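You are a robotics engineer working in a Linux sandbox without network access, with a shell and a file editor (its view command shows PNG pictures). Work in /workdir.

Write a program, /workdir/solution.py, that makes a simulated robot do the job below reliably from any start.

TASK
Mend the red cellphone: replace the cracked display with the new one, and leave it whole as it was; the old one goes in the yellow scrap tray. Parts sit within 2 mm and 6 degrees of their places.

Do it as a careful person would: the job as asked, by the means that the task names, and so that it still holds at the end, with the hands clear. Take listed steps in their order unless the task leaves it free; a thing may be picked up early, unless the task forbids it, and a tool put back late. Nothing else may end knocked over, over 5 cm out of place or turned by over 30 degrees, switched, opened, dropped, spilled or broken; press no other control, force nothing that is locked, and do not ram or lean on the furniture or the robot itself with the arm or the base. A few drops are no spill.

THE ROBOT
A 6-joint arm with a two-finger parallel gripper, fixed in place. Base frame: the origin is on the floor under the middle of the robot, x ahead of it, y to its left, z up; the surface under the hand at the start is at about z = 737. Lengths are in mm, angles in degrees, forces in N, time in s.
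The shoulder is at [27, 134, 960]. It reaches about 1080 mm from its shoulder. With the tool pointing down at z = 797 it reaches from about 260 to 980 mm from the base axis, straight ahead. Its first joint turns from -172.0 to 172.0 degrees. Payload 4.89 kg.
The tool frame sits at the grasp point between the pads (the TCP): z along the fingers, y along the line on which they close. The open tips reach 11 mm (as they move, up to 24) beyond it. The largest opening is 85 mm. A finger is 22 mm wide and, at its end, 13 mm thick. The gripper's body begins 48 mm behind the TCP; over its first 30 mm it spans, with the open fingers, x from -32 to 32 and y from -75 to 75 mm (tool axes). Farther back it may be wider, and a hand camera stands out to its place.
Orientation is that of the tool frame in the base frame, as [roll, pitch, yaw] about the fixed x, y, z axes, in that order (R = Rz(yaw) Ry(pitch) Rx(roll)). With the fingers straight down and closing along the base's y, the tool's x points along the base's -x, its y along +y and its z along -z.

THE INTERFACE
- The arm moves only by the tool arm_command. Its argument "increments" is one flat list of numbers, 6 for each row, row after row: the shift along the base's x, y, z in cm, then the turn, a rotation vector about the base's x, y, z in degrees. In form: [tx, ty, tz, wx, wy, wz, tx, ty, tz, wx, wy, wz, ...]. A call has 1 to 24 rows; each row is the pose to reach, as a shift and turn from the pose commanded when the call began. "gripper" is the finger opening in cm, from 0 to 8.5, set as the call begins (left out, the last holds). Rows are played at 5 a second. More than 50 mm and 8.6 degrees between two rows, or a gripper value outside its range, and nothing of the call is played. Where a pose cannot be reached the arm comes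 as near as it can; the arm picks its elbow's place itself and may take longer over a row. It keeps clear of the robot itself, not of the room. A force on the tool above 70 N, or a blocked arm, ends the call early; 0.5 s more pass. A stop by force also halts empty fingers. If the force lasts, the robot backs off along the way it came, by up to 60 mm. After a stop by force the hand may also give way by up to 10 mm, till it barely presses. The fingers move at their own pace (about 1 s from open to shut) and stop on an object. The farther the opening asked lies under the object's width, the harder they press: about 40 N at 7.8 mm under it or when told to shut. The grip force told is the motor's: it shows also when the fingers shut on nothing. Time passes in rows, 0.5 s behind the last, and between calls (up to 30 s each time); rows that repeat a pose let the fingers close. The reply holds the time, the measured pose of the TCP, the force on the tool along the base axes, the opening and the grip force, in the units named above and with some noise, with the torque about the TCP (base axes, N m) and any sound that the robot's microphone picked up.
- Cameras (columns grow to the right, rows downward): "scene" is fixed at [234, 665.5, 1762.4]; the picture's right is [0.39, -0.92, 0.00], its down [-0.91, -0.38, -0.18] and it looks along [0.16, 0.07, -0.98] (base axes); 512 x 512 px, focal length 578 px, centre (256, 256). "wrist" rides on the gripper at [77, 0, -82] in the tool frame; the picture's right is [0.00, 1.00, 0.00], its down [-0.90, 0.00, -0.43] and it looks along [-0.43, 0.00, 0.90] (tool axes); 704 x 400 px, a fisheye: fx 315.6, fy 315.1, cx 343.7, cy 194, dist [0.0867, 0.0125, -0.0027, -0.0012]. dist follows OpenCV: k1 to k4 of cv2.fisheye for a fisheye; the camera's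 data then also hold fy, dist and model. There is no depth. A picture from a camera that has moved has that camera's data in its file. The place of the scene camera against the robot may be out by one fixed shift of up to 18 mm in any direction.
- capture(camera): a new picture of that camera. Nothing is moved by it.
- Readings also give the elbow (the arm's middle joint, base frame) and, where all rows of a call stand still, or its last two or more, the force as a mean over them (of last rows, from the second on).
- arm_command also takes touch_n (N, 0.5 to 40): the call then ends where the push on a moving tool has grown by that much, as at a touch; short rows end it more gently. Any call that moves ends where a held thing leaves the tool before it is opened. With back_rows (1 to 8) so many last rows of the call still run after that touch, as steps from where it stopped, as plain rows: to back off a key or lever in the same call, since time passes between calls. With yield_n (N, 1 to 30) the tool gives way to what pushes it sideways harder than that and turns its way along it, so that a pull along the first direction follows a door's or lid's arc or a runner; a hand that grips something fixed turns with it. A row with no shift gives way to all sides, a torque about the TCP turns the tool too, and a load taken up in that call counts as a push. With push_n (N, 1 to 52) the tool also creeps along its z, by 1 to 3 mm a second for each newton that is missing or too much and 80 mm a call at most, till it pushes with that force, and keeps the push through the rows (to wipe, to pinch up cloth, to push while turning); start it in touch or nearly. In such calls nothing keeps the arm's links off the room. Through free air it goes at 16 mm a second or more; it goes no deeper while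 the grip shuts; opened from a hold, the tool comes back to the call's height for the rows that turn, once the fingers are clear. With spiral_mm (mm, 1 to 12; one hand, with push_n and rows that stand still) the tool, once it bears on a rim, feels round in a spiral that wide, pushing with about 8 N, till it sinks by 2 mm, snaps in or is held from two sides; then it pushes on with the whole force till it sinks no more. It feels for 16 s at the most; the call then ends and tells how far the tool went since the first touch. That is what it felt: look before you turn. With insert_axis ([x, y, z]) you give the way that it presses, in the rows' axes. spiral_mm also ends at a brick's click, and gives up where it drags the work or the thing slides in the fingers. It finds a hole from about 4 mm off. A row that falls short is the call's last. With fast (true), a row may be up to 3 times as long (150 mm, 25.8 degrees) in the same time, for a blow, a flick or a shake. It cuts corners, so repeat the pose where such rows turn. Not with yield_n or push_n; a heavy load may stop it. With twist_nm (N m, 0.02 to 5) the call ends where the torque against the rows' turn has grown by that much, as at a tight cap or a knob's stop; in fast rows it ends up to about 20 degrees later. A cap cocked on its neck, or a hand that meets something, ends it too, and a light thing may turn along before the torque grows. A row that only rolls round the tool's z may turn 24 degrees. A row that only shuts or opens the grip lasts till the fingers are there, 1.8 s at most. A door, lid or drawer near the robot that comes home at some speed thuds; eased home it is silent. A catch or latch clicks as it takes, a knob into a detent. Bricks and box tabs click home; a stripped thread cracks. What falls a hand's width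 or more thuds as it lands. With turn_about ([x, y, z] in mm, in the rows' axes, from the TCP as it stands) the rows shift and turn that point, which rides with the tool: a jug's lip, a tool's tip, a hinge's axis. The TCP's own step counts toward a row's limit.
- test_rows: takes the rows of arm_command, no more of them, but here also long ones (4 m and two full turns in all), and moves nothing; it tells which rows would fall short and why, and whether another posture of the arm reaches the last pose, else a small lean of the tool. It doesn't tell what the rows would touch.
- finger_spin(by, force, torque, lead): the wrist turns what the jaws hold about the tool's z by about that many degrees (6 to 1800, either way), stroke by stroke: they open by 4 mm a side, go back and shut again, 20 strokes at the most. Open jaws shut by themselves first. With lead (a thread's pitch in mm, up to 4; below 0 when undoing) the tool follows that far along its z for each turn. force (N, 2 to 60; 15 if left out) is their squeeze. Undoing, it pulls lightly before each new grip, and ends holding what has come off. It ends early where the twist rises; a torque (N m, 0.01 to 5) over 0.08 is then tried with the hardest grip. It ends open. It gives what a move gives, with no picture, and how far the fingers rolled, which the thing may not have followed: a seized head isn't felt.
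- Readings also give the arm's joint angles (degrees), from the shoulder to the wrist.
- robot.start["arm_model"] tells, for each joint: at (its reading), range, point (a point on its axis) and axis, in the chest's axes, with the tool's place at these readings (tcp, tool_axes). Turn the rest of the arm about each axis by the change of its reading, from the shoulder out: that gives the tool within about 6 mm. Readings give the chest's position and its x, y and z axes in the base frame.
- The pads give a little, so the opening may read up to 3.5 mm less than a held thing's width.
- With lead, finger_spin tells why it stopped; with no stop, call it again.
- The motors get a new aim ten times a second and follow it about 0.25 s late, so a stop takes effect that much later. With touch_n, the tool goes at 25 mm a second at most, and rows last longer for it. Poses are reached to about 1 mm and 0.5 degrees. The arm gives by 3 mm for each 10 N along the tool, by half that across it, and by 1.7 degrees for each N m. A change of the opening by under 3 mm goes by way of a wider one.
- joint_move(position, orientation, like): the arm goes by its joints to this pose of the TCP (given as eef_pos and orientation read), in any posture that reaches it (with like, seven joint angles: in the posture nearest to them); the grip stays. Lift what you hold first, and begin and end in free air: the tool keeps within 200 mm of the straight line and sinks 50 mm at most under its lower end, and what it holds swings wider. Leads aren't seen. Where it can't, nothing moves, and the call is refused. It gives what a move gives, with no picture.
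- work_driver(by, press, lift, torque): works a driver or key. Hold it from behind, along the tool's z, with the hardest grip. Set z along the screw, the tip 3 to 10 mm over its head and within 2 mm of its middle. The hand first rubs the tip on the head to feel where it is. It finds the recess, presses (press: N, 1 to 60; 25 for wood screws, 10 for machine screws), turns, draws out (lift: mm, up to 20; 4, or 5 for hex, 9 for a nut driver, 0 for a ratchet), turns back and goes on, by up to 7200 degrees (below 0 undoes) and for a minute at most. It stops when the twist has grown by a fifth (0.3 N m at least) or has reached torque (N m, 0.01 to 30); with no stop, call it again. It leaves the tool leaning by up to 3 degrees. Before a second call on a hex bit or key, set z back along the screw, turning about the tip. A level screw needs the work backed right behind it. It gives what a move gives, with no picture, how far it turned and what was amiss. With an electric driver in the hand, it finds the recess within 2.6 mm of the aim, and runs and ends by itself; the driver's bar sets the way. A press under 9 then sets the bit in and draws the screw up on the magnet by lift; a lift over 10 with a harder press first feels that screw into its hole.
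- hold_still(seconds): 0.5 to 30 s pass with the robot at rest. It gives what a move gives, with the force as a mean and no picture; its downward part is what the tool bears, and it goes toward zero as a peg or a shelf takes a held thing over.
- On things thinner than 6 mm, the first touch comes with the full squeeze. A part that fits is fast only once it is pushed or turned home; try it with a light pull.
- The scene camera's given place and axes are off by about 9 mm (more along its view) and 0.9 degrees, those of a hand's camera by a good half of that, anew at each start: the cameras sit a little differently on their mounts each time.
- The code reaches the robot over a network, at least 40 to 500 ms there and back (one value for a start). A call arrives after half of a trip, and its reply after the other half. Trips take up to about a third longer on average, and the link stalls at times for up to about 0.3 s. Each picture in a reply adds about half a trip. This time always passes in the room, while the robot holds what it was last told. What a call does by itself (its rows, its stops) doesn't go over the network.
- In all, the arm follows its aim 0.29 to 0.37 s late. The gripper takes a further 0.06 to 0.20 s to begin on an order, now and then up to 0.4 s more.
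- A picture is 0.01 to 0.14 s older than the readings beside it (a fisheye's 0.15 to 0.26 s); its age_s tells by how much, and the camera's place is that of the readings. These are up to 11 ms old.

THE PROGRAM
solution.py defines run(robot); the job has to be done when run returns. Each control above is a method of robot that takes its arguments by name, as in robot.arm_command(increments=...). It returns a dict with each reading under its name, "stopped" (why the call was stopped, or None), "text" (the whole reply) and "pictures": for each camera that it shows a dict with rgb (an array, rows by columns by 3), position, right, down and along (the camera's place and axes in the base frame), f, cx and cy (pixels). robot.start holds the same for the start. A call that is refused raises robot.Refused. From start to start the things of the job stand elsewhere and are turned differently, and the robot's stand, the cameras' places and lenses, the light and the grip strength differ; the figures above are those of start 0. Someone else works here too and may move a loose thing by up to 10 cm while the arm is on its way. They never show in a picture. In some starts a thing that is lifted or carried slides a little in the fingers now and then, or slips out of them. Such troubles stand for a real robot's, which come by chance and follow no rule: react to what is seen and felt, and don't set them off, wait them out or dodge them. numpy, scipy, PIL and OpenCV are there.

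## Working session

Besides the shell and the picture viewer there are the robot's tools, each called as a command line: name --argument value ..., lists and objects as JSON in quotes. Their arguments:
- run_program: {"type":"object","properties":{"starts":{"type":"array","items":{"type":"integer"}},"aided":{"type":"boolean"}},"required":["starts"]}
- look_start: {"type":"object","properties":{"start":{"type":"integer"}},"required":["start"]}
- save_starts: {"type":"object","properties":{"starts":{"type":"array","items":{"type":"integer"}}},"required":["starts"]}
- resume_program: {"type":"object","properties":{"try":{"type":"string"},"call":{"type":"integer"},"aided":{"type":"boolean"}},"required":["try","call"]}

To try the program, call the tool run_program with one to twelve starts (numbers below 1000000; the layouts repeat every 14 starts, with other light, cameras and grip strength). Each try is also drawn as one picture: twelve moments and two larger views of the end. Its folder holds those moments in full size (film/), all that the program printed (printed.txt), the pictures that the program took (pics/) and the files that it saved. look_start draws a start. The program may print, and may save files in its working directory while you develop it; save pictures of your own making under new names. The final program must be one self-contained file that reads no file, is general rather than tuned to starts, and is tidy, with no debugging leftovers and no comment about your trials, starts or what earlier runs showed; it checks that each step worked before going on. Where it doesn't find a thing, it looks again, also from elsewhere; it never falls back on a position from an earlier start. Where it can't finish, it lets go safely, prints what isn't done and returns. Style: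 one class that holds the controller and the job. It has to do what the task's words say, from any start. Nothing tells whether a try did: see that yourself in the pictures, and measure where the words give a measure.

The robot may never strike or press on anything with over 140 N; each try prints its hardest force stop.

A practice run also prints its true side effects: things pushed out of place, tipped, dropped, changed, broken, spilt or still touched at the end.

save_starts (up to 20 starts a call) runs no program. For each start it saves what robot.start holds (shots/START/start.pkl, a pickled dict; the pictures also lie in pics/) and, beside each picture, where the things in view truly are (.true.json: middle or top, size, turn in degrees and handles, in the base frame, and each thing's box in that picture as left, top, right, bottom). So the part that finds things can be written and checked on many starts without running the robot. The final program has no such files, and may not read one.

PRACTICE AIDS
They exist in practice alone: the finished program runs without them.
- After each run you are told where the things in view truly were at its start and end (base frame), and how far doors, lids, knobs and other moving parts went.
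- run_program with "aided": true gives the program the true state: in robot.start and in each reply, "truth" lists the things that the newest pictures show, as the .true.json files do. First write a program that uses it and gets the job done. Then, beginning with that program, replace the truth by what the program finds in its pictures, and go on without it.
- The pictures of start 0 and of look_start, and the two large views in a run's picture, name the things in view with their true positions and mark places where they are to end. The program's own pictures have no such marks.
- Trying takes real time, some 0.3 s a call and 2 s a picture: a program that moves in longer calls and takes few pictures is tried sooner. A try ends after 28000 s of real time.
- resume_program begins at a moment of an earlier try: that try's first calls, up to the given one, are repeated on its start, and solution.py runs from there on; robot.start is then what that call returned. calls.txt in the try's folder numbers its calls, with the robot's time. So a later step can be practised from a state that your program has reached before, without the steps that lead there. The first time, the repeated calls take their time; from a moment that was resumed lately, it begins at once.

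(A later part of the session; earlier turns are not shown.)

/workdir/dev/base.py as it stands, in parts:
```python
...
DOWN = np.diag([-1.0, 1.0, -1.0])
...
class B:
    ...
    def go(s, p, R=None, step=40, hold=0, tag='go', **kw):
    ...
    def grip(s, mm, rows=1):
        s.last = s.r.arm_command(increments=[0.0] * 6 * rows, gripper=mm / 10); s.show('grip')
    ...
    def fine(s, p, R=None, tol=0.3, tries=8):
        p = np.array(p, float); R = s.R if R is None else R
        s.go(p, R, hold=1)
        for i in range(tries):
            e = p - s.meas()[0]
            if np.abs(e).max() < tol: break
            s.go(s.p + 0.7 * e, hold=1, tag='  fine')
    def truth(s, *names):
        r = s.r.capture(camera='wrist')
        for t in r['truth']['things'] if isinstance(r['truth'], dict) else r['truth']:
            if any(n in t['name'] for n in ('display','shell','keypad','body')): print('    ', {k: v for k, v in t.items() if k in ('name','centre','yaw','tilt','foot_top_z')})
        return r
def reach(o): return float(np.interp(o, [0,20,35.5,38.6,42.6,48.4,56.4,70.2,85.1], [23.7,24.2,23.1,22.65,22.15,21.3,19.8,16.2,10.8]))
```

run_program --starts '[0]' --aided true

```text
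start 0: the program ran to its end; ended at 32 s after 27 calls; force stops 0; side effects: none; picture: runs/004_start0/film.png
truly, at the start (base frame, mm): keypad middle [323.0, 700.0, 762.0], turned -90.0 degrees; new display middle [278.0, 832.0, 743.0], turned -77.0 degrees; cellphone body middle [350.0, 700.0, 756.0], turned -90.0 degrees; display bezel middle [375.0, 700.0, 761.0], turned -90.0 degrees; red front shell middle [350.0, 700.0, 762.0], turned -90.0 degrees; cracked display middle [375.0, 700.0, 761.0], turned -90.0 degrees; scrap top [452.0, 572.0, 741.0], turned -85.0 degrees; orange cloth middle [349.0, 309.0, 749.0]; yellow neck ring middle [552.0, 193.0, 740.0], turned -90.0 degrees; mist pump middle [555.0, 115.0, 749.0], turned 174.0 degrees; pink cloth middle [534.0, 363.0, 752.0]; purple bottle middle [552.0, 25.0, 787.0], turned -90.0 degrees; leaflet middle [724.0, 25.0, 868.0], turned -90.0 degrees
truly, at the end (base frame, mm): keypad middle [323.0, 700.0, 762.0], turned -90.0 degrees; new display middle [278.0, 832.0, 743.0], turned -77.0 degrees; cellphone body middle [350.0, 700.0, 756.0], turned -90.0 degrees; display bezel middle [375.0, 700.0, 761.0], turned -90.0 degrees; red front shell middle [350.0, 700.0, 762.0], turned -90.0 degrees; cracked display middle [375.0, 700.0, 761.0], turned -90.0 degrees; scrap top [452.0, 572.0, 741.0], turned -85.0 degrees; yellow scrap tray middle [452.0, 572.0, 749.0], turned -85.0 degrees; leaflet middle [765.0, 693.0, 868.0], turned -91.0 degrees
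3 0.0 stop None [] None
chest axes: [[1.0, 0.0, 0.0], [0.0, 1.0, 0.0], [0.0, 0.0, 1.0]] [0.22, 0.15, 0.06]
     {'name': 'keypad', 'centre': [323.0, 700.0, 762.0], 'yaw': -90.0, 'tilt': 0, 'foot_top_z': [759.0, 765.0]}
     {'name': 'new display', 'centre': [278.0, 832.0, 743.0], 'yaw': -77.0, 'tilt': 9, 'foot_top_z': [737.0, 749.0]}
     {'name': 'cellphone body', 'centre': [350.0, 700.0, 756.0], 'yaw': -90.0, 'tilt': 0, 'foot_top_z': [751.0, 761.0]}
     {'name': 'display bezel', 'centre': [375.0, 700.0, 761.0], 'yaw': -90.0, 'tilt': 0, 'foot_top_z': [759.0, 763.0]}
     {'name': 'red front shell', 'centre': [350.0, 700.0, 762.0], 'yaw': -90.0, 'tilt': 0, 'foot_top_z': [759.0, 765.0]}
     {'name': 'cracked display', 'centre': [375.0, 700.0, 761.0], 'yaw': -90.0, 'tilt': 0, 'foot_top_z': [759.0, 762.0]}
go t 29.3 p [350.0, 700.0, 821.2] o [180.0, 0.0, -180.0] F [-0.9, -0.2, -0.4] T [-0.01, -0.02, 0.01] open 40.3 0.0 stop None [] None
     {'name': 'keypad', 'centre': [323.0, 700.0, 762.0], 'yaw': -90.0, 'tilt': 0, 'foot_top_z': [759.0, 765.0]}
     {'name': 'new display', 'centre': [278.0, 832.0, 743.0], 'yaw': -77.0, 'tilt': 9, 'foot_top_z': [737.0, 749.0]}
     {'name': 'cellphone body', 'centre': [350.0, 700.0, 756.0], 'yaw': -90.0, 'tilt': 0, 'foot_top_z': [751.0, 761.0]}
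     {'name': 'display bezel', 'centre': [375.0, 700.0, 761.0], 'yaw': -90.0, 'tilt': 0, 'foot_top_z': [759.0, 763.0]}
     {'name': 'red front shell', 'centre': [350.0, 700.0, 762.0], 'yaw': -90.0, 'tilt': 0, 'foot_top_z': [759.0, 765.0]}
     {'name': 'cracked display', 'centre': [375.0, 700.0, 761.0], 'yaw': -90.0, 'tilt': 0, 'foot_top_z': [759.0, 762.0]}
go t 31.9 p [350.9, 829.2, 829.4] o [180.0, 0.0, -180.0] F [0.0, 0.2, 0.2] T [-0.03, 0.04, -0.02] open 40.3 0.1 stop None [] None
     {'name': 'keypad', 'centre': [323.0, 700.0, 762.0], 'yaw': -90.0, 'tilt': 0, 'foot_top_z': [759.0, 765.0]}
     {'name': 'new display', 'centre': [278.0, 832.0, 743.0], 'yaw': -77.0, 'tilt': 9, 'foot_top_z': [737.0, 749.0]}
     {'name': 'cellphone body', 'centre': [350.0, 700.0, 756.0], 'yaw': -90.0, 'tilt': 0, 'foot_top_z': [751.0, 761.0]}
     {'name': 'display bezel', 'centre': [375.0, 700.0, 761.0], 'yaw': -90.0, 'tilt': 0, 'foot_top_z': [759.0, 763.0]}
     {'name': 'red front shell', 'centre': [350.0, 700.0, 762.0], 'yaw': -90.0, 'tilt': 0, 'foot_top_z': [759.0, 765.0]}
     {'name': 'cracked display', 'centre': [375.0, 700.0, 761.0], 'yaw': -90.0, 'tilt': 0, 'foot_top_z': [759.0, 762.0]}
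```

```bash
cd /workdir; grep -v "^     {" runs/004_start0/printed.txt | cut -c1-190; cat > dev/mont.py <<'EOF'
import sys,glob
from PIL import Image, ImageDraw
def mont(fs,out,cols=3,crop=None,sc=1):
    ims=[Image.open(f).convert('RGB') for f in fs]
    if crop: ims=[i.crop(crop) for i in ims]
    ims=[i.resize((int(i.width*sc),int(i.height*sc)),Image.BICUBIC) for i in ims]
    w,h=ims[0].size; W=Image.new('RGB',(w*cols,h*((len(ims)+cols-1)//cols)))
    for k,i in enumerate(ims):
        ImageDraw.Draw(i).text((3,3),fs[k].split('/')[-1] if len(set(f.split('/')[1] for f in fs))==1 else fs[k],fill=(255,255,0)); W.paste(i,((k%cols)*w,(k//cols)*h))
    W.save(out)
if __name__=='__main__':
    fs=sorted(glob.glob(sys.argv[1])); cols=int(sys.argv[2]); crop=eval(sys.argv[3]) if len(sys.argv)>3 else None; sc=float(sys.argv[4]) if len(sys.argv)>4 else 1
    if len(sys.argv)>5: fs=eval('fs'+sys.argv[5])
    mont(fs,'/tmp/a.png',cols,crop,sc)
EOF
python3 dev/mont.py 'runs/004_start0/pics/*wrist.png' 3 '(200,100,500,400)' 2 '[1:]'
```

```text
go t 3.6 p [347.7, 702.5, 902.1] o [180.0, 0.0, -180.0] F [0.2, 0.3, 0.5] T [-0.01, -0.01, -0.02] open 58.4 0.2 stop None [] None
go t 5.1 p [348.5, 701.8, 800.5] o [180.0, 0.0, -180.0] F [0.9, -0.6, 0.2] T [-0.01, 0.0, 0.02] open 58.4 0.0 stop None [] None
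go t 6.2 p [347.8, 700.6, 782.0] o [180.0, 0.0, -180.0] F [0.7, 0.8, -1.1] T [-0.01, 0.0, 0.01] open 58.4 0.0 stop None [] None
  fine t 7.3 p [349.9, 700.4, 784.1] o [180.0, 0.0, -180.0] F [-0.2, 0.3, 0.1] T [0.01, 0.0, 0.03] open 58.4 0.0 stop None [] None
  fine t 8.4 p [350.3, 699.5, 783.2] o [180.0, 0.0, -180.0] F [0.8, 0.7, 0.1] T [-0.03, 0.0, -0.02] open 58.4 0.1 stop None [] None
  fine t 9.5 p [351.2, 700.1, 783.0] o [180.0, 0.0, -180.0] F [0.1, 0.1, -0.1] T [0.01, 0.0, 0.0] open 58.4 0.0 stop None [] None
  fine t 10.6 p [351.1, 700.1, 783.1] o [180.0, 0.0, -180.0] F [0.5, 0.6, 0.5] T [0.02, -0.02, 0.0] open 58.4 0.2 stop None [] None
  fine t 11.7 p [349.1, 700.2, 784.0] o [180.0, 0.0, -180.0] F [0.5, 0.0, 0.4] T [0.0, 0.03, -0.01] open 58.4 0.0 stop None [] None
  fine t 12.8 p [350.4, 699.6, 783.4] o [180.0, 0.0, -180.0] F [-0.5, -0.7, 0.0] T [0.02, 0.02, -0.02] open 58.4 0.0 stop None [] None
  fine t 13.9 p [350.0, 700.4, 782.4] o [180.0, 0.0, -180.0] F [0.0, 0.2, 0.4] T [0.01, -0.01, -0.04] open 58.4 0.1 stop None [] None
  fine t 15.0 p [350.3, 699.3, 783.6] o [180.0, 0.0, -180.0] F [-0.5, 0.3, 0.2] T [0.02, 0.02, -0.05] open 58.4 0.2 stop None [] None
grip t 17.0 p [350.4, 699.7, 786.8] o [179.9, 0.0, -180.0] F [-0.8, -0.4, 7.2] T [-0.03, 0.04, 0.02] open 40.3 0.7 stop None [] None
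go t 18.4 p [350.4, 699.7, 786.9] o [180.0, 0.0, -180.0] F [-0.4, -0.7, 4.9] T [-0.05, 0.01, -0.03] open 40.3 0.0 stop None [] None
chest axes: [[1.0, 0.0, 0.0001], [0.0, 1.0, 0.0001], [-0.0001, -0.0001, 1.0]] [-0.74, -1.16, 4.64]
go t 19.7 p [349.9, 699.5, 786.9] o [179.9, 0.1, -180.0] F [1.7, 0.6, 1.2] T [-0.01, -0.05, -0.02] open 40.3 0.4 stop None [] None
chest axes: [[1.0, 0.0, 0.0], [0.0, 1.0, 0.0], [0.0, 0.0, 1.0]] [1.55, 0.43, 2.91]
go t 21.0 p [350.2, 698.6, 787.1] o [180.0, 0.0, -180.0] F [0.2, -1.0, 0.5] T [0.0, -0.01, -0.01] open 40.3 0.1 stop None [] None
chest axes: [[1.0, 0.0, 0.0], [0.0, 1.0, 0.0], [0.0, 0.0, 1.0]] [-0.16, 0.14, 0.49]
go t 22.3 p [350.9, 699.2, 787.9] o [180.0, 0.0, -180.0] F [-0.1, -1.2, 0.1] T [0.0, 0.0, 0.03] open 40.3 0.1 stop None [] None
chest axes: [[1.0, 0.0, 0.0], [0.0, 1.0, 0.0], [0.0, 0.0, 1.0]] [-0.4, -0.04, 0.14]
go t 23.6 p [350.4, 700.0, 788.9] o [180.0, 0.0, -180.0] F [-0.3, -0.4, -0.3] T [-0.03, 0.03, -0.01] open 40.3 0.0 stop None [] None
chest axes: [[1.0, 0.0, 0.0], [0.0, 1.0, 0.0], [0.0, 0.0, 1.0]] [0.05, -0.07, 0.0]
go t 24.9 p [350.3, 700.1, 790.1] o [180.0, 0.0, -180.0] F [0.2, 0.0, 0.5] T [-0.01, -0.03, 0.02] open 40.3 0.1 stop None [] None
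chest axes: [[1.0, 0.0, 0.0], [0.0, 1.0, 0.0], [0.0, 0.0, 1.0]] [-0.29, 0.04, -0.21]
go t 26.2 p [350.4, 700.0, 791.1] o [180.0, 0.0, -180.0] F [-0.4, 0.1, -0.7] T [0.01, 0.02, 0.02] open 40.3 0.1 stop None [] None
chest axes: [[1.0, 0.0, 0.0], [0.0, 1.0, 0.0], [0.0, 0.0, 1.0]] [0.14, 0.1, 0.07]
go t 27.5 p [350.5, 699.9, 792.1] o [180.0, 0.0, -180.0] F [-0.5, 0.1, -0.1] T [-0.01, -0.03, 0.0] open 40.3 0.0 stop None [] None
chest axes: [[1.0, 0.0, 0.0], [0.0, 1.0, 0.0], [0.0, 0.0, 1.0]] [0.22, 0.15, 0.06]
go t 29.3 p [350.0, 700.0, 821.2] o [180.0, 0.0, -180.0] F [-0.9, -0.2, -0.4] T [-0.01, -0.02, 0.01] open 40.3 0.0 stop None [] None
go t 31.9 p [350.9, 829.2, 829.4] o [180.0, 0.0, -180.0] F [0.0, 0.2, 0.2] T [-0.03, 0.04, -0.02] open 40.3 0.1 stop None [] None
```

View /tmp/a.png

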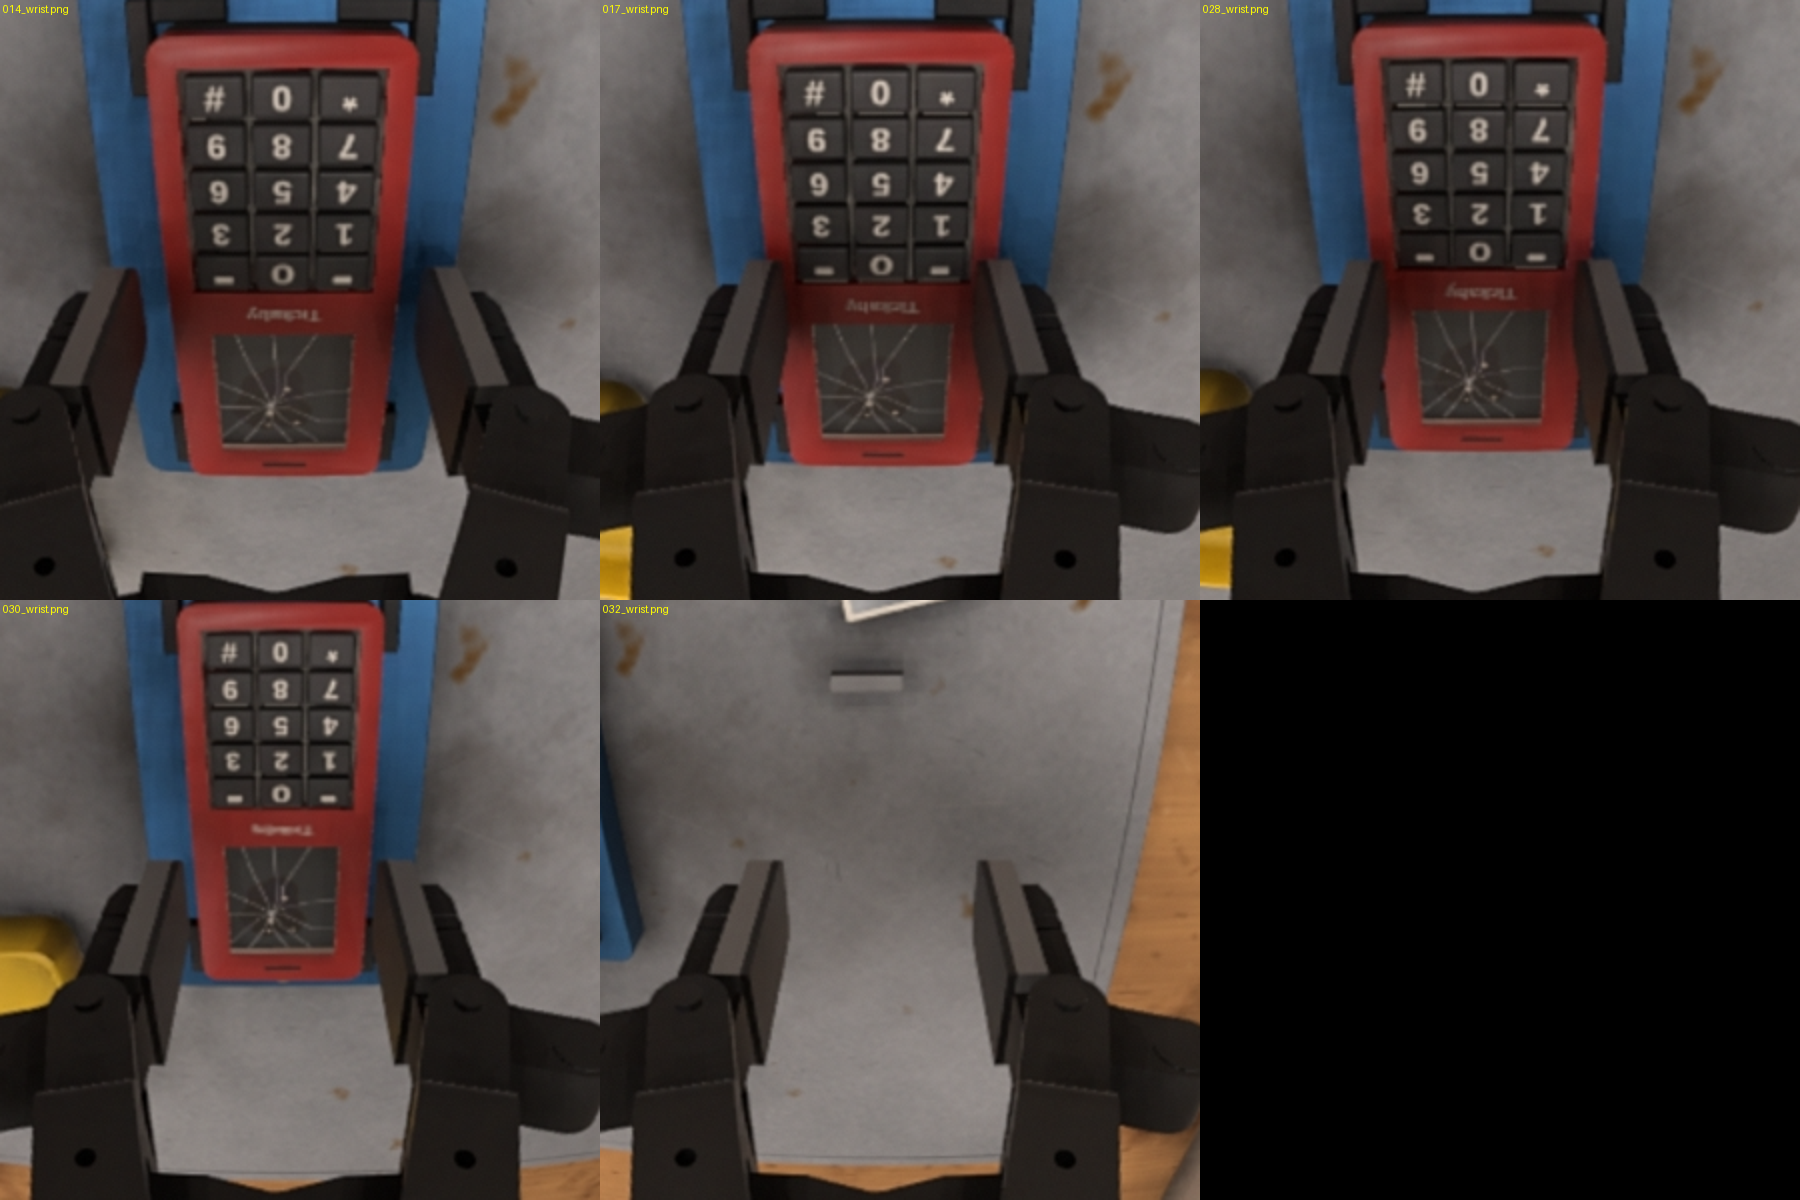

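```bash
cd /workdir; cat dev/base.py > solution.py; cat >> solution.py <<'EOF'
def run(robot):
    b = B(robot)
    b.go([350,700,900], DOWN, hold=1, gripper=5.8)
    b.go([350,700,800], DOWN, hold=1)
    out=[]
    sh=b.show; b.show=lambda t='':None
    for d,n in (([0.02,0,0],12),([0.1,0,0],20),([-0.1,0,0],20),([0,0.1,0],20),([0,-0.1,0],20),([0,0,-0.1],20),([0,0,0.1],20),([0,0,-3],1),([0,0,3],1),([0,0,-3],1),([0,0,3],1),([0,0,-3],1),([0,0,3],1),([0,0,-3],1),([0,0,3],1)):
        for i in range(n):
            b.go(b.p+d,hold=1); out.append(np.r_[b.p,b.last['eef_pos'],b.last['orientation'],b.last['joint angles']])
    np.save('steps.npy',out); b.show=sh
    b.fine([350,700,759.6+reach(47)],tol=0.5)
    b.truth()
    b.grip(42,3); b.truth()
    for i in range(8):
        b.go(b.p+[0,0,1],hold=2); print(b.last['text'].split('\n')[-1], b.last.get('mean force'))
    b.truth()
    b.go(b.p+[0,0,30],step=10,hold=2); b.truth()
    b.go([350,830+0,830],step=20,hold=2); b.truth()
EOF
```

```text
(no output)
```

run_program --starts '[0]' --aided true

```text
start 0: the program ran to its end; ended at 187 s after 167 calls; force stops 0; side effects: kp front is still touched; picture: runs/005_start0/film.png
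truly, at the start (base frame, mm): keypad middle [323.0, 700.0, 762.0], turned -90.0 degrees; new display middle [278.0, 832.0, 743.0], turned -77.0 degrees; cellphone body middle [350.0, 700.0, 756.0], turned -90.0 degrees; display bezel middle [375.0, 700.0, 761.0], turned -90.0 degrees; red front shell middle [350.0, 700.0, 762.0], turned -90.0 degrees; cracked display middle [375.0, 700.0, 761.0], turned -90.0 degrees; scrap top [452.0, 572.0, 741.0], turned -85.0 degrees; orange cloth middle [349.0, 309.0, 749.0]; yellow neck ring middle [552.0, 193.0, 740.0], turned -90.0 degrees; mist pump middle [555.0, 115.0, 749.0], turned 174.0 degrees; pink cloth middle [534.0, 363.0, 752.0]; purple bottle middle [552.0, 25.0, 787.0], turned -90.0 degrees; leaflet middle [724.0, 25.0, 868.0], turned -90.0 degrees
truly, at the end (base frame, mm): keypad middle [323.0, 700.0, 762.0], turned -90.0 degrees; new display middle [278.0, 832.0, 743.0], turned -77.0 degrees; cellphone body middle [350.0, 700.0, 756.0], turned -90.0 degrees; display bezel middle [375.0, 700.0, 761.0], turned -90.0 degrees; red front shell middle [350.0, 830.0, 812.0], turned -90.0 degrees; cracked display middle [375.0, 700.0, 761.0], turned -90.0 degrees; scrap top [452.0, 572.0, 741.0], turned -85.0 degrees; yellow scrap tray middle [452.0, 572.0, 749.0], turned -85.0 degrees; leaflet middle [765.0, 693.0, 868.0], turned -91.0 degrees
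0 23.5 stop None [] None
chest axes: [[1.0, 0.0, 0.0], [0.0, 1.0, 0.0], [0.0, 0.0, 1.0]] [-0.28, 0.25, 0.03]
     {'name': 'keypad', 'centre': [323.0, 700.0, 762.0], 'yaw': -90.0, 'tilt': 0, 'foot_top_z': [759.0, 765.0]}
     {'name': 'new display', 'centre': [278.0, 832.0, 743.0], 'yaw': -77.0, 'tilt': 9, 'foot_top_z': [737.0, 749.0]}
     {'name': 'cellphone body', 'centre': [350.0, 700.0, 756.0], 'yaw': -90.0, 'tilt': 0, 'foot_top_z': [751.0, 761.0]}
     {'name': 'display bezel', 'centre': [375.0, 700.0, 761.0], 'yaw': -90.0, 'tilt': 0, 'foot_top_z': [759.0, 763.0]}
     {'name': 'red front shell', 'centre': [351.0, 702.0, 769.0], 'yaw': -90.0, 'tilt': 0, 'foot_top_z': [767.0, 772.0]}
     {'name': 'cracked display', 'centre': [375.0, 700.0, 761.0], 'yaw': -90.0, 'tilt': 0, 'foot_top_z': [759.0, 762.0]}
go t 184.1 p [350.6, 700.7, 821.1] o [-179.9, 0.0, 180.0] F [0.2, 0.9, 0.5] T [-0.01, -0.03, 0.0] open 48.0 23.0 stop None [] None
     {'name': 'keypad', 'centre': [323.0, 700.0, 762.0], 'yaw': -90.0, 'tilt': 0, 'foot_top_z': [759.0, 765.0]}
     {'name': 'new display', 'centre': [278.0, 832.0, 743.0], 'yaw': -77.0, 'tilt': 9, 'foot_top_z': [737.0, 749.0]}
     {'name': 'cellphone body', 'centre': [350.0, 700.0, 756.0], 'yaw': -90.0, 'tilt': 0, 'foot_top_z': [751.0, 761.0]}
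     {'name': 'display bezel', 'centre': [375.0, 700.0, 761.0], 'yaw': -90.0, 'tilt': 0, 'foot_top_z': [759.0, 763.0]}
     {'name': 'red front shell', 'centre': [351.0, 701.0, 801.0], 'yaw': -90.0, 'tilt': 0, 'foot_top_z': [799.0, 804.0]}
     {'name': 'cracked display', 'centre': [375.0, 700.0, 761.0], 'yaw': -90.0, 'tilt': 0, 'foot_top_z': [759.0, 762.0]}
go t 186.7 p [349.5, 829.6, 831.0] o [-179.9, 0.0, 180.0] F [-0.2, 0.3, 0.2] T [0.02, 0.04, 0.0] open 48.0 23.6 stop None [] None
     {'name': 'keypad', 'centre': [323.0, 700.0, 762.0], 'yaw': -90.0, 'tilt': 0, 'foot_top_z': [759.0, 765.0]}
     {'name': 'new display', 'centre': [278.0, 832.0, 743.0], 'yaw': -77.0, 'tilt': 9, 'foot_top_z': [737.0, 749.0]}
     {'name': 'cellphone body', 'centre': [350.0, 700.0, 756.0], 'yaw': -90.0, 'tilt': 0, 'foot_top_z': [751.0, 761.0]}
     {'name': 'display bezel', 'centre': [375.0, 700.0, 761.0], 'yaw': -90.0, 'tilt': 0, 'foot_top_z': [759.0, 763.0]}
     {'name': 'red front shell', 'centre': [350.0, 830.0, 812.0], 'yaw': -90.0, 'tilt': 0, 'foot_top_z': [809.0, 814.0]}
     {'name': 'cracked display', 'centre': [375.0, 700.0, 761.0], 'yaw': -90.0, 'tilt': 0, 'foot_top_z': [759.0, 762.0]}
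```

```bash
cd /workdir; grep -v "^     {" runs/005_start0/printed.txt | cut -c1-190; python3 dev/mont.py 'runs/005_start0/pics/*wrist.png' 3 '(200,100,500,400)' 2 '[1:]'; python3 -c "
import numpy as np
np.set_printoptions(precision=2,suppress=True,linewidth=200)
s=np.load('runs/005_start0/steps.npy')
for r in s: print(r[:3],r[3:6],r[3:6]-r[:3],r[9:])
"
```

```text
go t 3.5 p [348.2, 702.3, 902.0] o [180.0, 0.0, -180.0] F [0.2, 0.3, 0.5] T [-0.01, -0.01, -0.02] open 58.4 0.2 stop None [] None
go t 5.0 p [348.3, 701.2, 800.1] o [180.0, 0.0, -180.0] F [0.9, -0.6, 0.2] T [-0.01, 0.0, 0.02] open 58.4 0.0 stop None [] None
go t 160.5 p [351.5, 699.1, 779.5] o [180.0, 0.0, -180.0] F [0.0, 0.3, -0.2] T [0.01, -0.02, 0.0] open 58.4 0.0 stop None [] None
  fine t 161.6 p [348.9, 700.0, 781.1] o [180.0, 0.0, -180.0] F [-0.6, 0.2, 0.1] T [0.04, -0.02, 0.04] open 58.4 0.0 stop None [] None
  fine t 162.7 p [349.0, 700.0, 781.1] o [180.0, 0.0, -180.0] F [-0.6, 0.0, 1.0] T [0.0, 0.02, 0.02] open 58.4 0.0 stop None [] None
  fine t 163.8 p [350.1, 700.4, 782.0] o [180.0, 0.0, -180.0] F [0.3, 0.3, 0.6] T [0.01, -0.03, -0.03] open 58.4 0.1 stop None [] None
  fine t 164.9 p [350.1, 700.4, 782.0] o [180.0, 0.0, -180.0] F [0.6, 0.5, 0.6] T [0.01, -0.02, 0.02] open 58.4 0.1 stop None [] None
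  fine t 166.1 p [350.1, 700.3, 780.2] o [180.0, 0.0, -180.0] F [-0.1, -0.3, 0.1] T [0.03, -0.01, 0.0] open 58.4 0.1 stop None [] None
  fine t 167.2 p [350.5, 699.2, 781.0] o [180.0, 0.0, -180.0] F [0.4, -0.4, 0.2] T [0.03, 0.01, -0.01] open 58.4 0.0 stop None [] None
  fine t 168.2 p [349.1, 700.0, 781.4] o [180.0, 0.0, -180.0] F [-0.4, -0.5, 0.0] T [0.0, 0.01, -0.02] open 58.4 0.0 stop None [] None
  fine t 169.4 p [350.0, 700.5, 781.5] o [180.0, 0.0, -180.0] F [0.6, 0.4, 0.6] T [0.0, 0.03, -0.02] open 58.4 0.0 stop None [] None
grip t 171.8 p [349.9, 700.2, 781.5] o [-179.8, 0.0, 180.0] F [1.0, -3.5, 0.0] T [-0.05, -0.02, -0.01] open 48.0 23.2 stop None [] None
go t 173.2 p [348.8, 700.6, 782.5] o [-179.9, 0.0, 180.0] F [0.6, -0.8, 0.2] T [-0.01, -0.04, -0.01] open 48.0 23.3 stop None [] None
heard: pop [0.79, -1.05, 0.05]
go t 174.5 p [349.9, 700.7, 783.8] o [-179.9, 0.0, 180.0] F [-0.3, -0.1, -0.5] T [-0.02, 0.01, -0.02] open 48.0 23.3 stop None [] None
chest axes: [[1.0, 0.0, 0.0], [0.0, 1.0, 0.0], [0.0, 0.0, 1.0]] [0.17, -0.84, -0.08]
go t 175.8 p [349.7, 700.9, 784.4] o [-179.9, 0.0, 180.0] F [-0.4, -0.1, -0.8] T [-0.04, 0.0, -0.01] open 48.0 22.7 stop None [] None
chest axes: [[1.0, 0.0, 0.0], [0.0, 1.0, 0.0], [0.0, 0.0, 1.0]] [-0.01, -0.05, -0.31]
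go t 177.1 p [349.7, 701.5, 785.2] o [-179.9, 0.0, 180.0] F [-0.6, 0.1, -0.1] T [-0.02, -0.02, -0.03] open 48.0 23.5 stop None [] None
chest axes: [[1.0, 0.0, 0.0], [0.0, 1.0, 0.0], [0.0, 0.0, 1.0]] [0.15, -0.27, -0.14]
go t 178.4 p [349.7, 701.5, 786.4] o [-179.9, 0.0, 180.0] F [-0.4, -0.2, 0.4] T [-0.03, 0.02, 0.02] open 48.0 23.3 stop None [] None
chest axes: [[1.0, 0.0, 0.0], [0.0, 1.0, 0.0], [0.0, 0.0, 1.0]] [-0.1, -0.04, -0.18]
go t 179.7 p [350.6, 701.6, 787.2] o [-179.9, 0.0, 180.0] F [-0.2, 0.7, 0.0] T [-0.02, -0.01, 0.01] open 48.0 23.5 stop None [] None
chest axes: [[1.0, 0.0, 0.0], [0.0, 1.0, 0.0], [0.0, 0.0, 1.0]] [-0.21, 0.1, 0.11]
go t 181.0 p [349.4, 701.5, 789.1] o [-179.9, 0.0, 180.0] F [0.2, -0.4, -0.4] T [0.04, 0.0, -0.02] open 48.0 23.4 stop None [] None
chest axes: [[1.0, 0.0, 0.0], [0.0, 1.0, 0.0], [0.0, 0.0, 1.0]] [-0.17, 0.08, 0.03]
go t 182.3 p [350.6, 701.9, 788.7] o [-179.9, 0.0, 180.0] F [1.2, -0.1, 0.2] T [-0.04, 0.01, 0.0] open 48.0 23.5 stop None [] None
chest axes: [[1.0, 0.0, 0.0], [0.0, 1.0, 0.0], [0.0, 0.0, 1.0]] [-0.28, 0.25, 0.03]
go t 184.1 p [350.6, 700.7, 821.1] o [-179.9, 0.0, 180.0] F [0.2, 0.9, 0.5] T [-0.01, -0.03, 0.0] open 48.0 23.0 stop None [] None
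go t 186.7 p [349.5, 829.6, 831.0] o [-179.9, 0.0, 180.0] F [-0.2, 0.3, 0.2] T [0.02, 0.04, 0.0] open 48.0 23.6 stop None [] None
[350.02 700.   800.  ] [348.3 701.4 800.1] [-1.72  1.4   0.1 ] [ 57.5  47.4   0.   74.3 121.7  90.   57.5]
[350.04 700.   800.  ] [348.3 701.4 800.1] [-1.74  1.4   0.1 ] [ 57.5  47.4   0.   74.3 121.7  90.   57.5]
[350.06 700.   800.  ] [348.3 701.4 800.1] [-1.76  1.4   0.1 ] [ 57.5  47.4   0.   74.3 121.7  90.   57.5]
[350.08 700.   800.  ] [348.3 701.4 800.1] [-1.78  1.4   0.1 ] [ 57.5  47.4   0.   74.3 121.7  90.   57.5]
[350.1 700.  800. ] [348.3 701.4 800.1] [-1.8  1.4  0.1] [ 57.5  47.4   0.   74.3 121.7  90.   57.5]
[350.12 700.   800.  ] [348.3 701.4 800.1] [-1.82  1.4   0.1 ] [ 57.5  47.4   0.   74.3 121.7  90.   57.5]
[350.14 700.   800.  ] [348.3 701.4 800.1] [-1.84  1.4   0.1 ] [ 57.5  47.4   0.   74.3 121.7  90.   57.5]
[350.16 700.   800.  ] [348.3 701.4 800.1] [-1.86  1.4   0.1 ] [ 57.5  47.4   0.   74.3 121.7  90.   57.5]
[350.18 700.   800.  ] [348.3 701.4 800.1] [-1.88  1.4   0.1 ] [ 57.5  47.4   0.   74.3 121.7  90.   57.5]
[350.2 700.  800. ] [348.3 701.4 800.1] [-1.9  1.4  0.1] [ 57.5  47.4   0.   74.3 121.7  90.   57.5]
[350.22 700.   800.  ] [348.3 701.4 800.1] [-1.92  1.4   0.1 ] [ 57.5  47.4   0.   74.3 121.7  90.   57.5]
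[350.24 700.   800.  ] [348.3 701.4 800.1] [-1.94  1.4   0.1 ] [ 57.5  47.4   0.   74.3 121.7  90.   57.5]
[350.34 700.   800.  ] [348.5 700.8 800. ] [-1.84  0.8   0.  ] [ 57.4  47.3   0.   74.4 121.7  90.   57.4]
[350.44 700.   800.  ] [349.7 701.  800.1] [-0.74  1.    0.1 ] [ 57.4  47.4   0.   74.2 121.6  90.   57.4]
[350.54 700.   800.  ] [349.6 701.  800.1] [-0.94  1.    0.1 ] [ 57.4  47.4   0.   74.2 121.7  90.   57.4]
[350.64 700.   800.  ] [349.6 701.  800.1] [-1.04  1.    0.1 ] [ 57.4  47.4   0.   74.2 121.7  90.   57.4]
[350.74 700.   800.  ] [350.6 700.6 800.3] [-0.14  0.6   0.3 ] [ 57.3  47.4   0.   74.3 121.6  90.   57.3]
[350.84 700.   800.  ] [350.5 700.6 800.3] [-0.34  0.6   0.3 ] [ 57.3  47.4   0.   74.3 121.6  90.   57.3]
[350.94 700.   800.  ] [350.5 700.6 800.3] [-0.44  0.6   0.3 ] [ 57.3  47.4   0.   74.3 121.6  90.   57.3]
[351.04 700.   800.  ] [350.5 700.6 800.3] [-0.54  0.6   0.3 ] [ 57.3  47.4   0.   74.3 121.6  90.   57.3]
[351.14 700.   800.  ] [350.5 700.6 800.3] [-0.64  0.6   0.3 ] [ 57.3  47.4   0.   74.3 121.6  90.   57.3]
[351.24 700.   800.  ] [350.5 700.6 800.3] [-0.74  0.6   0.3 ] [ 57.3  47.4   0.   74.3 121.6  90.   57.3]
[351.34 700.   800.  ] [350.5 700.6 800.3] [-0.84  0.6   0.3 ] [ 57.3  47.4   0.   74.3 121.6  90.   57.3]
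[351.44 700.   800.  ] [350.7 699.8 800.1] [-0.74 -0.2   0.1 ] [ 57.2  47.3   0.   74.4 121.7  90.   57.2]
[351.54 700.   800.  ] [350.7 699.9 800.1] [-0.84 -0.1   0.1 ] [ 57.2  47.3   0.   74.4 121.7  90.   57.2]
[351.64 700.   800.  ] [351.9 700.3 799.1] [ 0.26  0.3  -0.9 ] [ 57.2  47.5   0.   74.2 121.7  90.   57.2]
[351.74 700.   800.  ] [351.9 700.3 799.1] [ 0.16  0.3  -0.9 ] [ 57.2  47.5   0.   74.3 121.7  90.   57.2]
[351.84 700.   800.  ] [351.6 700.3 800.1] [-0.24  0.3   0.1 ] [ 57.2  47.4   0.   74.2 121.6  90.   57.2]
[351.94 700.   800.  ] [351.6 700.3 800.1] [-0.34  0.3   0.1 ] [ 57.2  47.4   0.   74.2 121.6  90.   57.2]
[352.04 700.   800.  ] [351.6 700.3 800.1] [-0.44  0.3   0.1 ] [ 57.2  47.4   0.   74.2 121.6  90.   57.2]
[352.14 700.   800.  ] [352.2 699.4 799.1] [ 0.06 -0.6  -0.9 ] [ 57.1  47.4   0.   74.4 121.8  90.   57.1]
[352.24 700.   800.  ] [352.2 699.4 799.1] [-0.04 -0.6  -0.9 ] [ 57.1  47.4   0.   74.4 121.8  90.   57.1]
[352.14 700.   800.  ] [352.1 699.3 800.2] [-0.04 -0.7   0.2 ] [ 57.1  47.3   0.   74.4 121.7  90.   57.1]
[352.04 700.   800.  ] [352.  699.3 800.1] [-0.04 -0.7   0.1 ] [ 57.1  47.3   0.   74.4 121.7  90.   57.1]
[351.94 700.   800.  ] [351.8 700.4 800.3] [-0.14  0.4   0.3 ] [ 57.2  47.4   0.   74.2 121.6  90.   57.2]
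[351.84 700.   800.  ] [351.8 700.4 800.3] [-0.04  0.4   0.3 ] [ 57.2  47.4   0.   74.2 121.6  90.   57.2]
[351.74 700.   800.  ] [351.8 700.4 800.3] [0.06 0.4  0.3 ] [ 57.2  47.4   0.   74.2 121.6  90.   57.2]
[351.64 700.   800.  ] [351.8 700.4 800.3] [0.16 0.4  0.3 ] [ 57.2  47.4   0.   74.2 121.6  90.   57.2]
[351.54 700.   800.  ] [351.8 700.4 800.3] [0.26 0.4  0.3 ] [ 57.2  47.4   0.   74.2 121.6  90.   57.2]
[351.44 700.   800.  ] [350.9 699.9 799.4] [-0.54 -0.1  -0.6 ] [ 57.3  47.4   0.   74.4 121.8  90.   57.2]
[351.34 700.   800.  ] [350.9 699.9 799.4] [-0.44 -0.1  -0.6 ] [ 57.2  47.4   0.   74.4 121.8  90.   57.2]
[351.24 700.   800.  ] [350.5 701.  799.1] [-0.74  1.   -0.9 ] [ 57.3  47.5   0.   74.2 121.7  90.   57.3]
[351.14 700.   800.  ] [350.8 699.9 799.2] [-0.34 -0.1  -0.8 ] [ 57.2  47.4   0.   74.4 121.8  90.   57.2]
[351.04 700.   800.  ] [350.8 699.9 799.2] [-0.24 -0.1  -0.8 ] [ 57.2  47.4   0.   74.4 121.8  90.   57.2]
[350.94 700.   800.  ] [350.8 699.9 799.2] [-0.14 -0.1  -0.8 ] [ 57.2  47.4   0.   74.4 121.8  90.   57.2]
[350.84 700.   800.  ] [350.8 699.9 799.2] [-0.04 -0.1  -0.8 ] [ 57.2  47.4   0.   74.4 121.8  90.   57.2]
[350.74 700.   800.  ] [350.5 700.9 800.2] [-0.24  0.9   0.2 ] [ 57.3  47.4   0.   74.2 121.6  90.   57.3]
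[350.64 700.   800.  ] [350.5 700.9 800.2] [-0.14  0.9   0.2 ] [ 57.3  47.4   0.   74.2 121.6  90.   57.3]
[350.54 700.   800.  ] [351.1 699.7 800.3] [ 0.56 -0.3   0.3 ] [ 57.2  47.3   0.   74.4 121.7  90.   57.2]
[350.44 700.   800.  ] [351.  699.7 800.3] [ 0.56 -0.3   0.3 ] [ 57.2  47.3   0.   74.4 121.7  90.   57.2]
[350.34 700.   800.  ] [351.  699.7 800.3] [ 0.66 -0.3   0.3 ] [ 57.2  47.3   0.   74.4 121.7  90.   57.2]
[350.24 700.   800.  ] [351.  699.8 800.3] [ 0.76 -0.2   0.3 ] [ 57.2  47.3   0.   74.4 121.7  90.   57.2]
[350.24 700.1  800.  ] [350.4 700.8 800.4] [0.16 0.7  0.4 ] [ 57.3  47.4   0.   74.2 121.6  90.   57.3]
[350.24 700.2  800.  ] [350.4 700.8 800.5] [0.16 0.6  0.5 ] [ 57.3  47.4   0.   74.2 121.6  90.   57.3]
[350.24 700.3  800.  ] [349.9 699.5 800.4] [-0.34 -0.8   0.4 ] [ 57.3  47.2   0.   74.5 121.8  90.   57.3]
[350.24 700.4  800.  ] [349.9 699.6 800.4] [-0.34 -0.8   0.4 ] [ 57.3  47.2   0.   74.5 121.8  90.   57.3]
[350.24 700.5  800.  ] [349.5 700.6 800.5] [-0.74  0.1   0.5 ] [ 57.4  47.3   0.   74.4 121.7  90.   57.3]
[350.24 700.6  800.  ] [349.6 700.5 799.4] [-0.64 -0.1  -0.6 ] [ 57.4  47.4   0.   74.4 121.8  90.   57.3]
[350.24 700.7  800.  ] [349.6 700.5 799.5] [-0.64 -0.2  -0.5 ] [ 57.4  47.4   0.   74.4 121.8  90.   57.3]
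[350.24 700.8  800.  ] [349.5 700.6 800.4] [-0.74 -0.2   0.4 ] [ 57.4  47.3   0.   74.4 121.7  90.   57.3]
[350.24 700.9  800.  ] [350.4 701.6 800.6] [0.16 0.7  0.6 ] [ 57.4  47.4   0.   74.1 121.6  90.   57.4]
[350.24 701.   800.  ] [350.1 702.  799.5] [-0.14  1.   -0.5 ] [ 57.4  47.6   0.   74.  121.6  90.   57.4]
[350.24 701.1  800.  ] [350.5 700.9 800.2] [ 0.26 -0.2   0.2 ] [ 57.3  47.4   0.   74.2 121.6  90.   57.3]
[350.24 701.2  800.  ] [350.5 701.  800.2] [ 0.26 -0.2   0.2 ] [ 57.3  47.4   0.   74.2 121.6  90.   57.3]
[350.24 701.3  800.  ] [350.5 701.  800.2] [ 0.26 -0.3   0.2 ] [ 57.3  47.4   0.   74.2 121.6  90.   57.3]
[350.24 701.4  800.  ] [350.5 701.  800.2] [ 0.26 -0.4   0.2 ] [ 57.3  47.4   0.   74.2 121.6  90.   57.3]
[350.24 701.5  800.  ] [350.5 701.  800.2] [ 0.26 -0.5   0.2 ] [ 57.3  47.4   0.   74.2 121.6  90.   57.3]
[350.24 701.6  800.  ] [350.5 701.  800.2] [ 0.26 -0.6   0.2 ] [ 57.3  47.4   0.   74.2 121.6  90.   57.3]
[350.24 701.7  800.  ] [350.5 701.  800.2] [ 0.26 -0.7   0.2 ] [ 57.3  47.4   0.   74.2 121.6  90.   57.3]
[350.24 701.8  800.  ] [350.1 701.7 800.4] [-0.14 -0.1   0.4 ] [ 57.4  47.5   0.   74.  121.5  90.   57.4]
[350.24 701.9  800.  ] [350.7 701.  799.5] [ 0.46 -0.9  -0.5 ] [ 57.3  47.5   0.   74.2 121.7  90.   57.3]
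[350.24 702.   800.  ] [350.7 701.  799.5] [ 0.46 -1.   -0.5 ] [ 57.3  47.5   0.   74.2 121.7  90.   57.3]
[350.24 701.9  800.  ] [350.  702.1 800.4] [-0.24  0.2   0.4 ] [ 57.4  47.5   0.   74.  121.5  90.   57.4]
[350.24 701.8  800.  ] [350.6 700.9 800.7] [ 0.36 -0.9   0.7 ] [ 57.3  47.4   0.   74.2 121.6  90.   57.3]
[350.24 701.7  800.  ] [350.6 700.9 800.7] [ 0.36 -0.8   0.7 ] [ 57.3  47.4   0.   74.2 121.6  90.   57.3]
[350.24 701.6  800.  ] [350.6 700.9 800.7] [ 0.36 -0.7   0.7 ] [ 57.3  47.4   0.   74.2 121.6  90.   57.3]
[350.24 701.5  800.  ] [350.6 700.9 800.7] [ 0.36 -0.6   0.7 ] [ 57.3  47.4   0.   74.2 121.6  90.   57.3]
[350.24 701.4  800.  ] [350.7 701.  799.9] [ 0.46 -0.4  -0.1 ] [ 57.3  47.4   0.   74.2 121.6  90.   57.3]
[350.24 701.3  800.  ] [350.7 701.  800. ] [ 0.46 -0.3   0.  ] [ 57.3  47.4   0.   74.2 121.6  90.   57.3]
[350.24 701.2  800.  ] [350.7 701.  799.9] [ 0.46 -0.2  -0.1 ] [ 57.3  47.4   0.   74.2 121.6  90.   57.3]
[350.24 701.1  800.  ] [350.4 701.6 800.6] [0.16 0.5  0.6 ] [ 57.3  47.4   0.   74.1 121.5  90.   57.3]
[350.24 701.   800.  ] [350.1 701.9 800. ] [-0.14  0.9   0.  ] [ 57.4  47.5   0.   74.  121.5  90.   57.4]
[350.24 700.9  800.  ] [350.5 701.2 799.9] [ 0.26  0.3  -0.1 ] [ 57.3  47.4   0.   74.2 121.6  90.   57.3]
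[350.24 700.8  800.  ] [350.5 701.2 799.9] [ 0.26  0.4  -0.1 ] [ 57.3  47.4   0.   74.2 121.6  90.   57.3]
[350.24 700.7  800.  ] [350.7 701.2 798.9] [ 0.46  0.5  -1.1 ] [ 57.3  47.5   0.   74.2 121.7  90.   57.3]
[350.24 700.6  800.  ] [349.6 700.7 799.9] [-0.64  0.1  -0.1 ] [ 57.4  47.4   0.   74.3 121.7  90.   57.3]
[350.24 700.5  800.  ] [349.7 700.7 799.9] [-0.54  0.2  -0.1 ] [ 57.4  47.4   0.   74.3 121.7  90.   57.3]
[350.24 700.4  800.  ] [349.7 700.7 799.9] [-0.54  0.3  -0.1 ] [ 57.4  47.4   0.   74.3 121.7  90.   57.3]
[350.24 700.3  800.  ] [349.7 700.7 799.9] [-0.54  0.4  -0.1 ] [ 57.4  47.4   0.   74.3 121.7  90.   57.3]
[350.24 700.2  800.  ] [349.7 700.7 799.9] [-0.54  0.5  -0.1 ] [ 57.4  47.4   0.   74.3 121.7  90.   57.3]
[350.24 700.1  800.  ] [349.7 700.7 799.9] [-0.54  0.6  -0.1 ] [ 57.4  47.4   0.   74.3 121.7  90.   57.3]
[350.24 700.   800.  ] [350.1 699.7 799.1] [-0.14 -0.3  -0.9 ] [ 57.3  47.3   0.   74.5 121.9  90.   57.3]
[350.24 700.   799.9 ] [351.  700.3 800.3] [0.76 0.3  0.4 ] [ 57.2  47.4   0.   74.3 121.7  90.   57.2]
[350.24 700.   799.8 ] [349.9 699.6 800.3] [-0.34 -0.4   0.5 ] [ 57.3  47.3   0.   74.5 121.8  90.   57.3]
[350.24 700.   799.7 ] [350.  699.6 800.3] [-0.24 -0.4   0.6 ] [ 57.3  47.3   0.   74.5 121.8  90.   57.3]
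[350.24 700.   799.6 ] [350.  699.6 800.3] [-0.24 -0.4   0.7 ] [ 57.3  47.3   0.   74.5 121.8  90.   57.3]
[350.24 700.   799.5 ] [350.  699.6 800.3] [-0.24 -0.4   0.8 ] [ 57.3  47.3   0.   74.5 121.8  90.   57.3]
[350.24 700.   799.4 ] [350.  699.6 800.3] [-0.24 -0.4   0.9 ] [ 57.3  47.3   0.   74.5 121.8  90.   57.3]
[350.24 700.   799.3 ] [350.2 699.8 799. ] [-0.04 -0.2  -0.3 ] [ 57.3  47.3   0.   74.5 121.9  90.   57.3]
[350.24 700.   799.2 ] [350.2 699.8 799. ] [-0.04 -0.2  -0.2 ] [ 57.3  47.3   0.   74.5 121.9  90.   57.3]
[350.24 700.   799.1 ] [350.2 699.8 799. ] [-0.04 -0.2  -0.1 ] [ 57.3  47.3   0.   74.5 121.9  90.   57.3]
[350.24 700.   799.  ] [350.2 699.8 799. ] [-0.04 -0.2   0.  ] [ 57.3  47.3   0.   74.5 121.9  90.   57.3]
[350.24 700.   798.9 ] [350.1 699.9 798.2] [-0.14 -0.1  -0.7 ] [ 57.3  47.4   0.   74.5 122.   90.   57.3]
[350.24 700.   798.8 ] [350.1 699.9 798.2] [-0.14 -0.1  -0.6 ] [ 57.3  47.4   0.   74.5 122.   90.   57.3]
[350.24 700.   798.7 ] [350.1 699.9 798.2] [-0.14 -0.1  -0.5 ] [ 57.3  47.4   0.   74.5 122.   90.   57.3]
[350.24 700.   798.6 ] [350.1 699.9 798.2] [-0.14 -0.1  -0.4 ] [ 57.3  47.4   0.   74.5 122.   90.   57.3]
[350.24 700.   798.5 ] [349.8 700.9 798.3] [-0.44  0.9  -0.2 ] [ 57.4  47.5   0.   74.4 121.9  90.   57.3]
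[350.24 700.   798.4 ] [348.6 700.4 798. ] [-1.64  0.4  -0.4 ] [ 57.4  47.4   0.   74.5 122.   90.   57.4]
[350.24 700.   798.3 ] [348.7 700.4 798. ] [-1.54  0.4  -0.3 ] [ 57.4  47.4   0.   74.5 122.   90.   57.4]
[350.24 700.   798.2 ] [349.6 701.  798. ] [-0.64  1.   -0.2 ] [ 57.4  47.5   0.   74.4 121.9  90.   57.3]
[350.24 700.   798.1 ] [349.6 701.  798.1] [-0.64  1.    0.  ] [ 57.4  47.5   0.   74.4 121.9  90.   57.3]
[350.24 700.   798.  ] [349.6 701.  798. ] [-0.64  1.    0.  ] [ 57.4  47.5   0.   74.4 121.9  90.   57.3]
[350.24 700.   798.1 ] [350.1 699.8 798.1] [-0.14 -0.2   0.  ] [ 57.3  47.4   0.   74.5 122.   90.   57.3]
[350.24 700.   798.2 ] [350.1 699.8 798.1] [-0.14 -0.2  -0.1 ] [ 57.3  47.4   0.   74.5 122.   90.   57.3]
[350.24 700.   798.3 ] [350.8 700.2 798.3] [0.56 0.2  0.  ] [ 57.3  47.5   0.   74.4 121.9  90.   57.3]
[350.24 700.   798.4 ] [350.8 700.2 799.2] [0.56 0.2  0.8 ] [ 57.3  47.4   0.   74.3 121.8  90.   57.3]
[350.24 700.   798.5 ] [350.8 700.2 799.1] [0.56 0.2  0.6 ] [ 57.3  47.4   0.   74.3 121.8  90.   57.3]
[350.24 700.   798.6 ] [350.8 700.2 799.1] [0.56 0.2  0.5 ] [ 57.3  47.4   0.   74.3 121.8  90.   57.3]
[350.24 700.   798.7 ] [350.8 700.2 799.1] [0.56 0.2  0.4 ] [ 57.3  47.4   0.   74.3 121.8  90.   57.3]
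[350.24 700.   798.8 ] [350.8 700.2 799.1] [0.56 0.2  0.3 ] [ 57.3  47.4   0.   74.3 121.8  90.   57.3]
[350.24 700.   798.9 ] [350.8 700.2 799.1] [0.56 0.2  0.2 ] [ 57.3  47.4   0.   74.3 121.8  90.   57.3]
[350.24 700.   799.  ] [350.8 700.2 799.1] [0.56 0.2  0.1 ] [ 57.3  47.4   0.   74.3 121.8  90.   57.3]
[350.24 700.   799.1 ] [350.8 700.2 799.1] [0.56 0.2  0.  ] [ 57.3  47.4   0.   74.3 121.8  90.   57.3]
[350.24 700.   799.2 ] [349.3 700.8 798.1] [-0.94  0.8  -1.1 ] [ 57.4  47.5   0.   74.4 121.9  90.   57.4]
[350.24 700.   799.3 ] [349.7 700.1 798.8] [-0.54  0.1  -0.5 ] [ 57.3  47.4   0.   74.5 121.9  90.   57.3]
[350.24 700.   799.4 ] [349.7 700.2 799.8] [-0.54  0.2   0.4 ] [ 57.3  47.3   0.   74.5 121.8  90.   57.3]
[350.24 700.   799.5 ] [349.7 700.2 799.8] [-0.54  0.2   0.3 ] [ 57.3  47.3   0.   74.5 121.8  90.   57.3]
[350.24 700.   799.6 ] [349.7 700.2 799.8] [-0.54  0.2   0.2 ] [ 57.3  47.3   0.   74.5 121.8  90.   57.3]
[350.24 700.   799.7 ] [349.7 700.2 799.8] [-0.54  0.2   0.1 ] [ 57.3  47.3   0.   74.5 121.8  90.   57.3]
[350.24 700.   799.8 ] [349.7 700.2 799.8] [-0.54  0.2   0.  ] [ 57.3  47.3   0.   74.5 121.8  90.   57.3]
[350.24 700.   799.9 ] [349.7 700.2 799.8] [-0.54  0.2  -0.1 ] [ 57.3  47.3   0.   74.5 121.8  90.   57.3]
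[350.24 700.   800.  ] [349.7 700.2 799.8] [-0.54  0.2  -0.2 ] [ 57.3  47.3   0.   74.5 121.8  90.   57.3]
[350.24 700.   797.  ] [349.6 700.  796.7] [-0.64  0.   -0.3 ] [ 57.3  47.5   0.   74.5 122.1  90.   57.3]
[350.24 700.   800.  ] [351.  700.6 800.1] [0.76 0.6  0.1 ] [ 57.3  47.4   0.   74.3 121.7  90.   57.3]
[350.24 700.   797.  ] [350.7 700.5 796. ] [ 0.46  0.5  -1.  ] [ 57.3  47.7   0.   74.3 122.   90.   57.3]
[350.24 700.   800.  ] [351.  699.8 799. ] [ 0.76 -0.2  -1.  ] [ 57.2  47.4   0.   74.4 121.8  90.   57.2]
[350.24 700.   797.  ] [351.  699.8 796.5] [ 0.76 -0.2  -0.5 ] [ 57.2  47.6   0.   74.5 122.1  90.   57.2]
[350.24 700.   800.  ] [351.  700.  799.7] [ 0.76  0.   -0.3 ] [ 57.2  47.4   0.   74.4 121.8  90.   57.2]
[350.24 700.   797.  ] [351.  699.9 796.6] [ 0.76 -0.1  -0.4 ] [ 57.2  47.6   0.   74.5 122.1  90.   57.2]
[350.24 700.   800.  ] [350.  699.7 799.6] [-0.24 -0.3  -0.4 ] [ 57.3  47.3   0.   74.6 121.9  90.   57.3]
```

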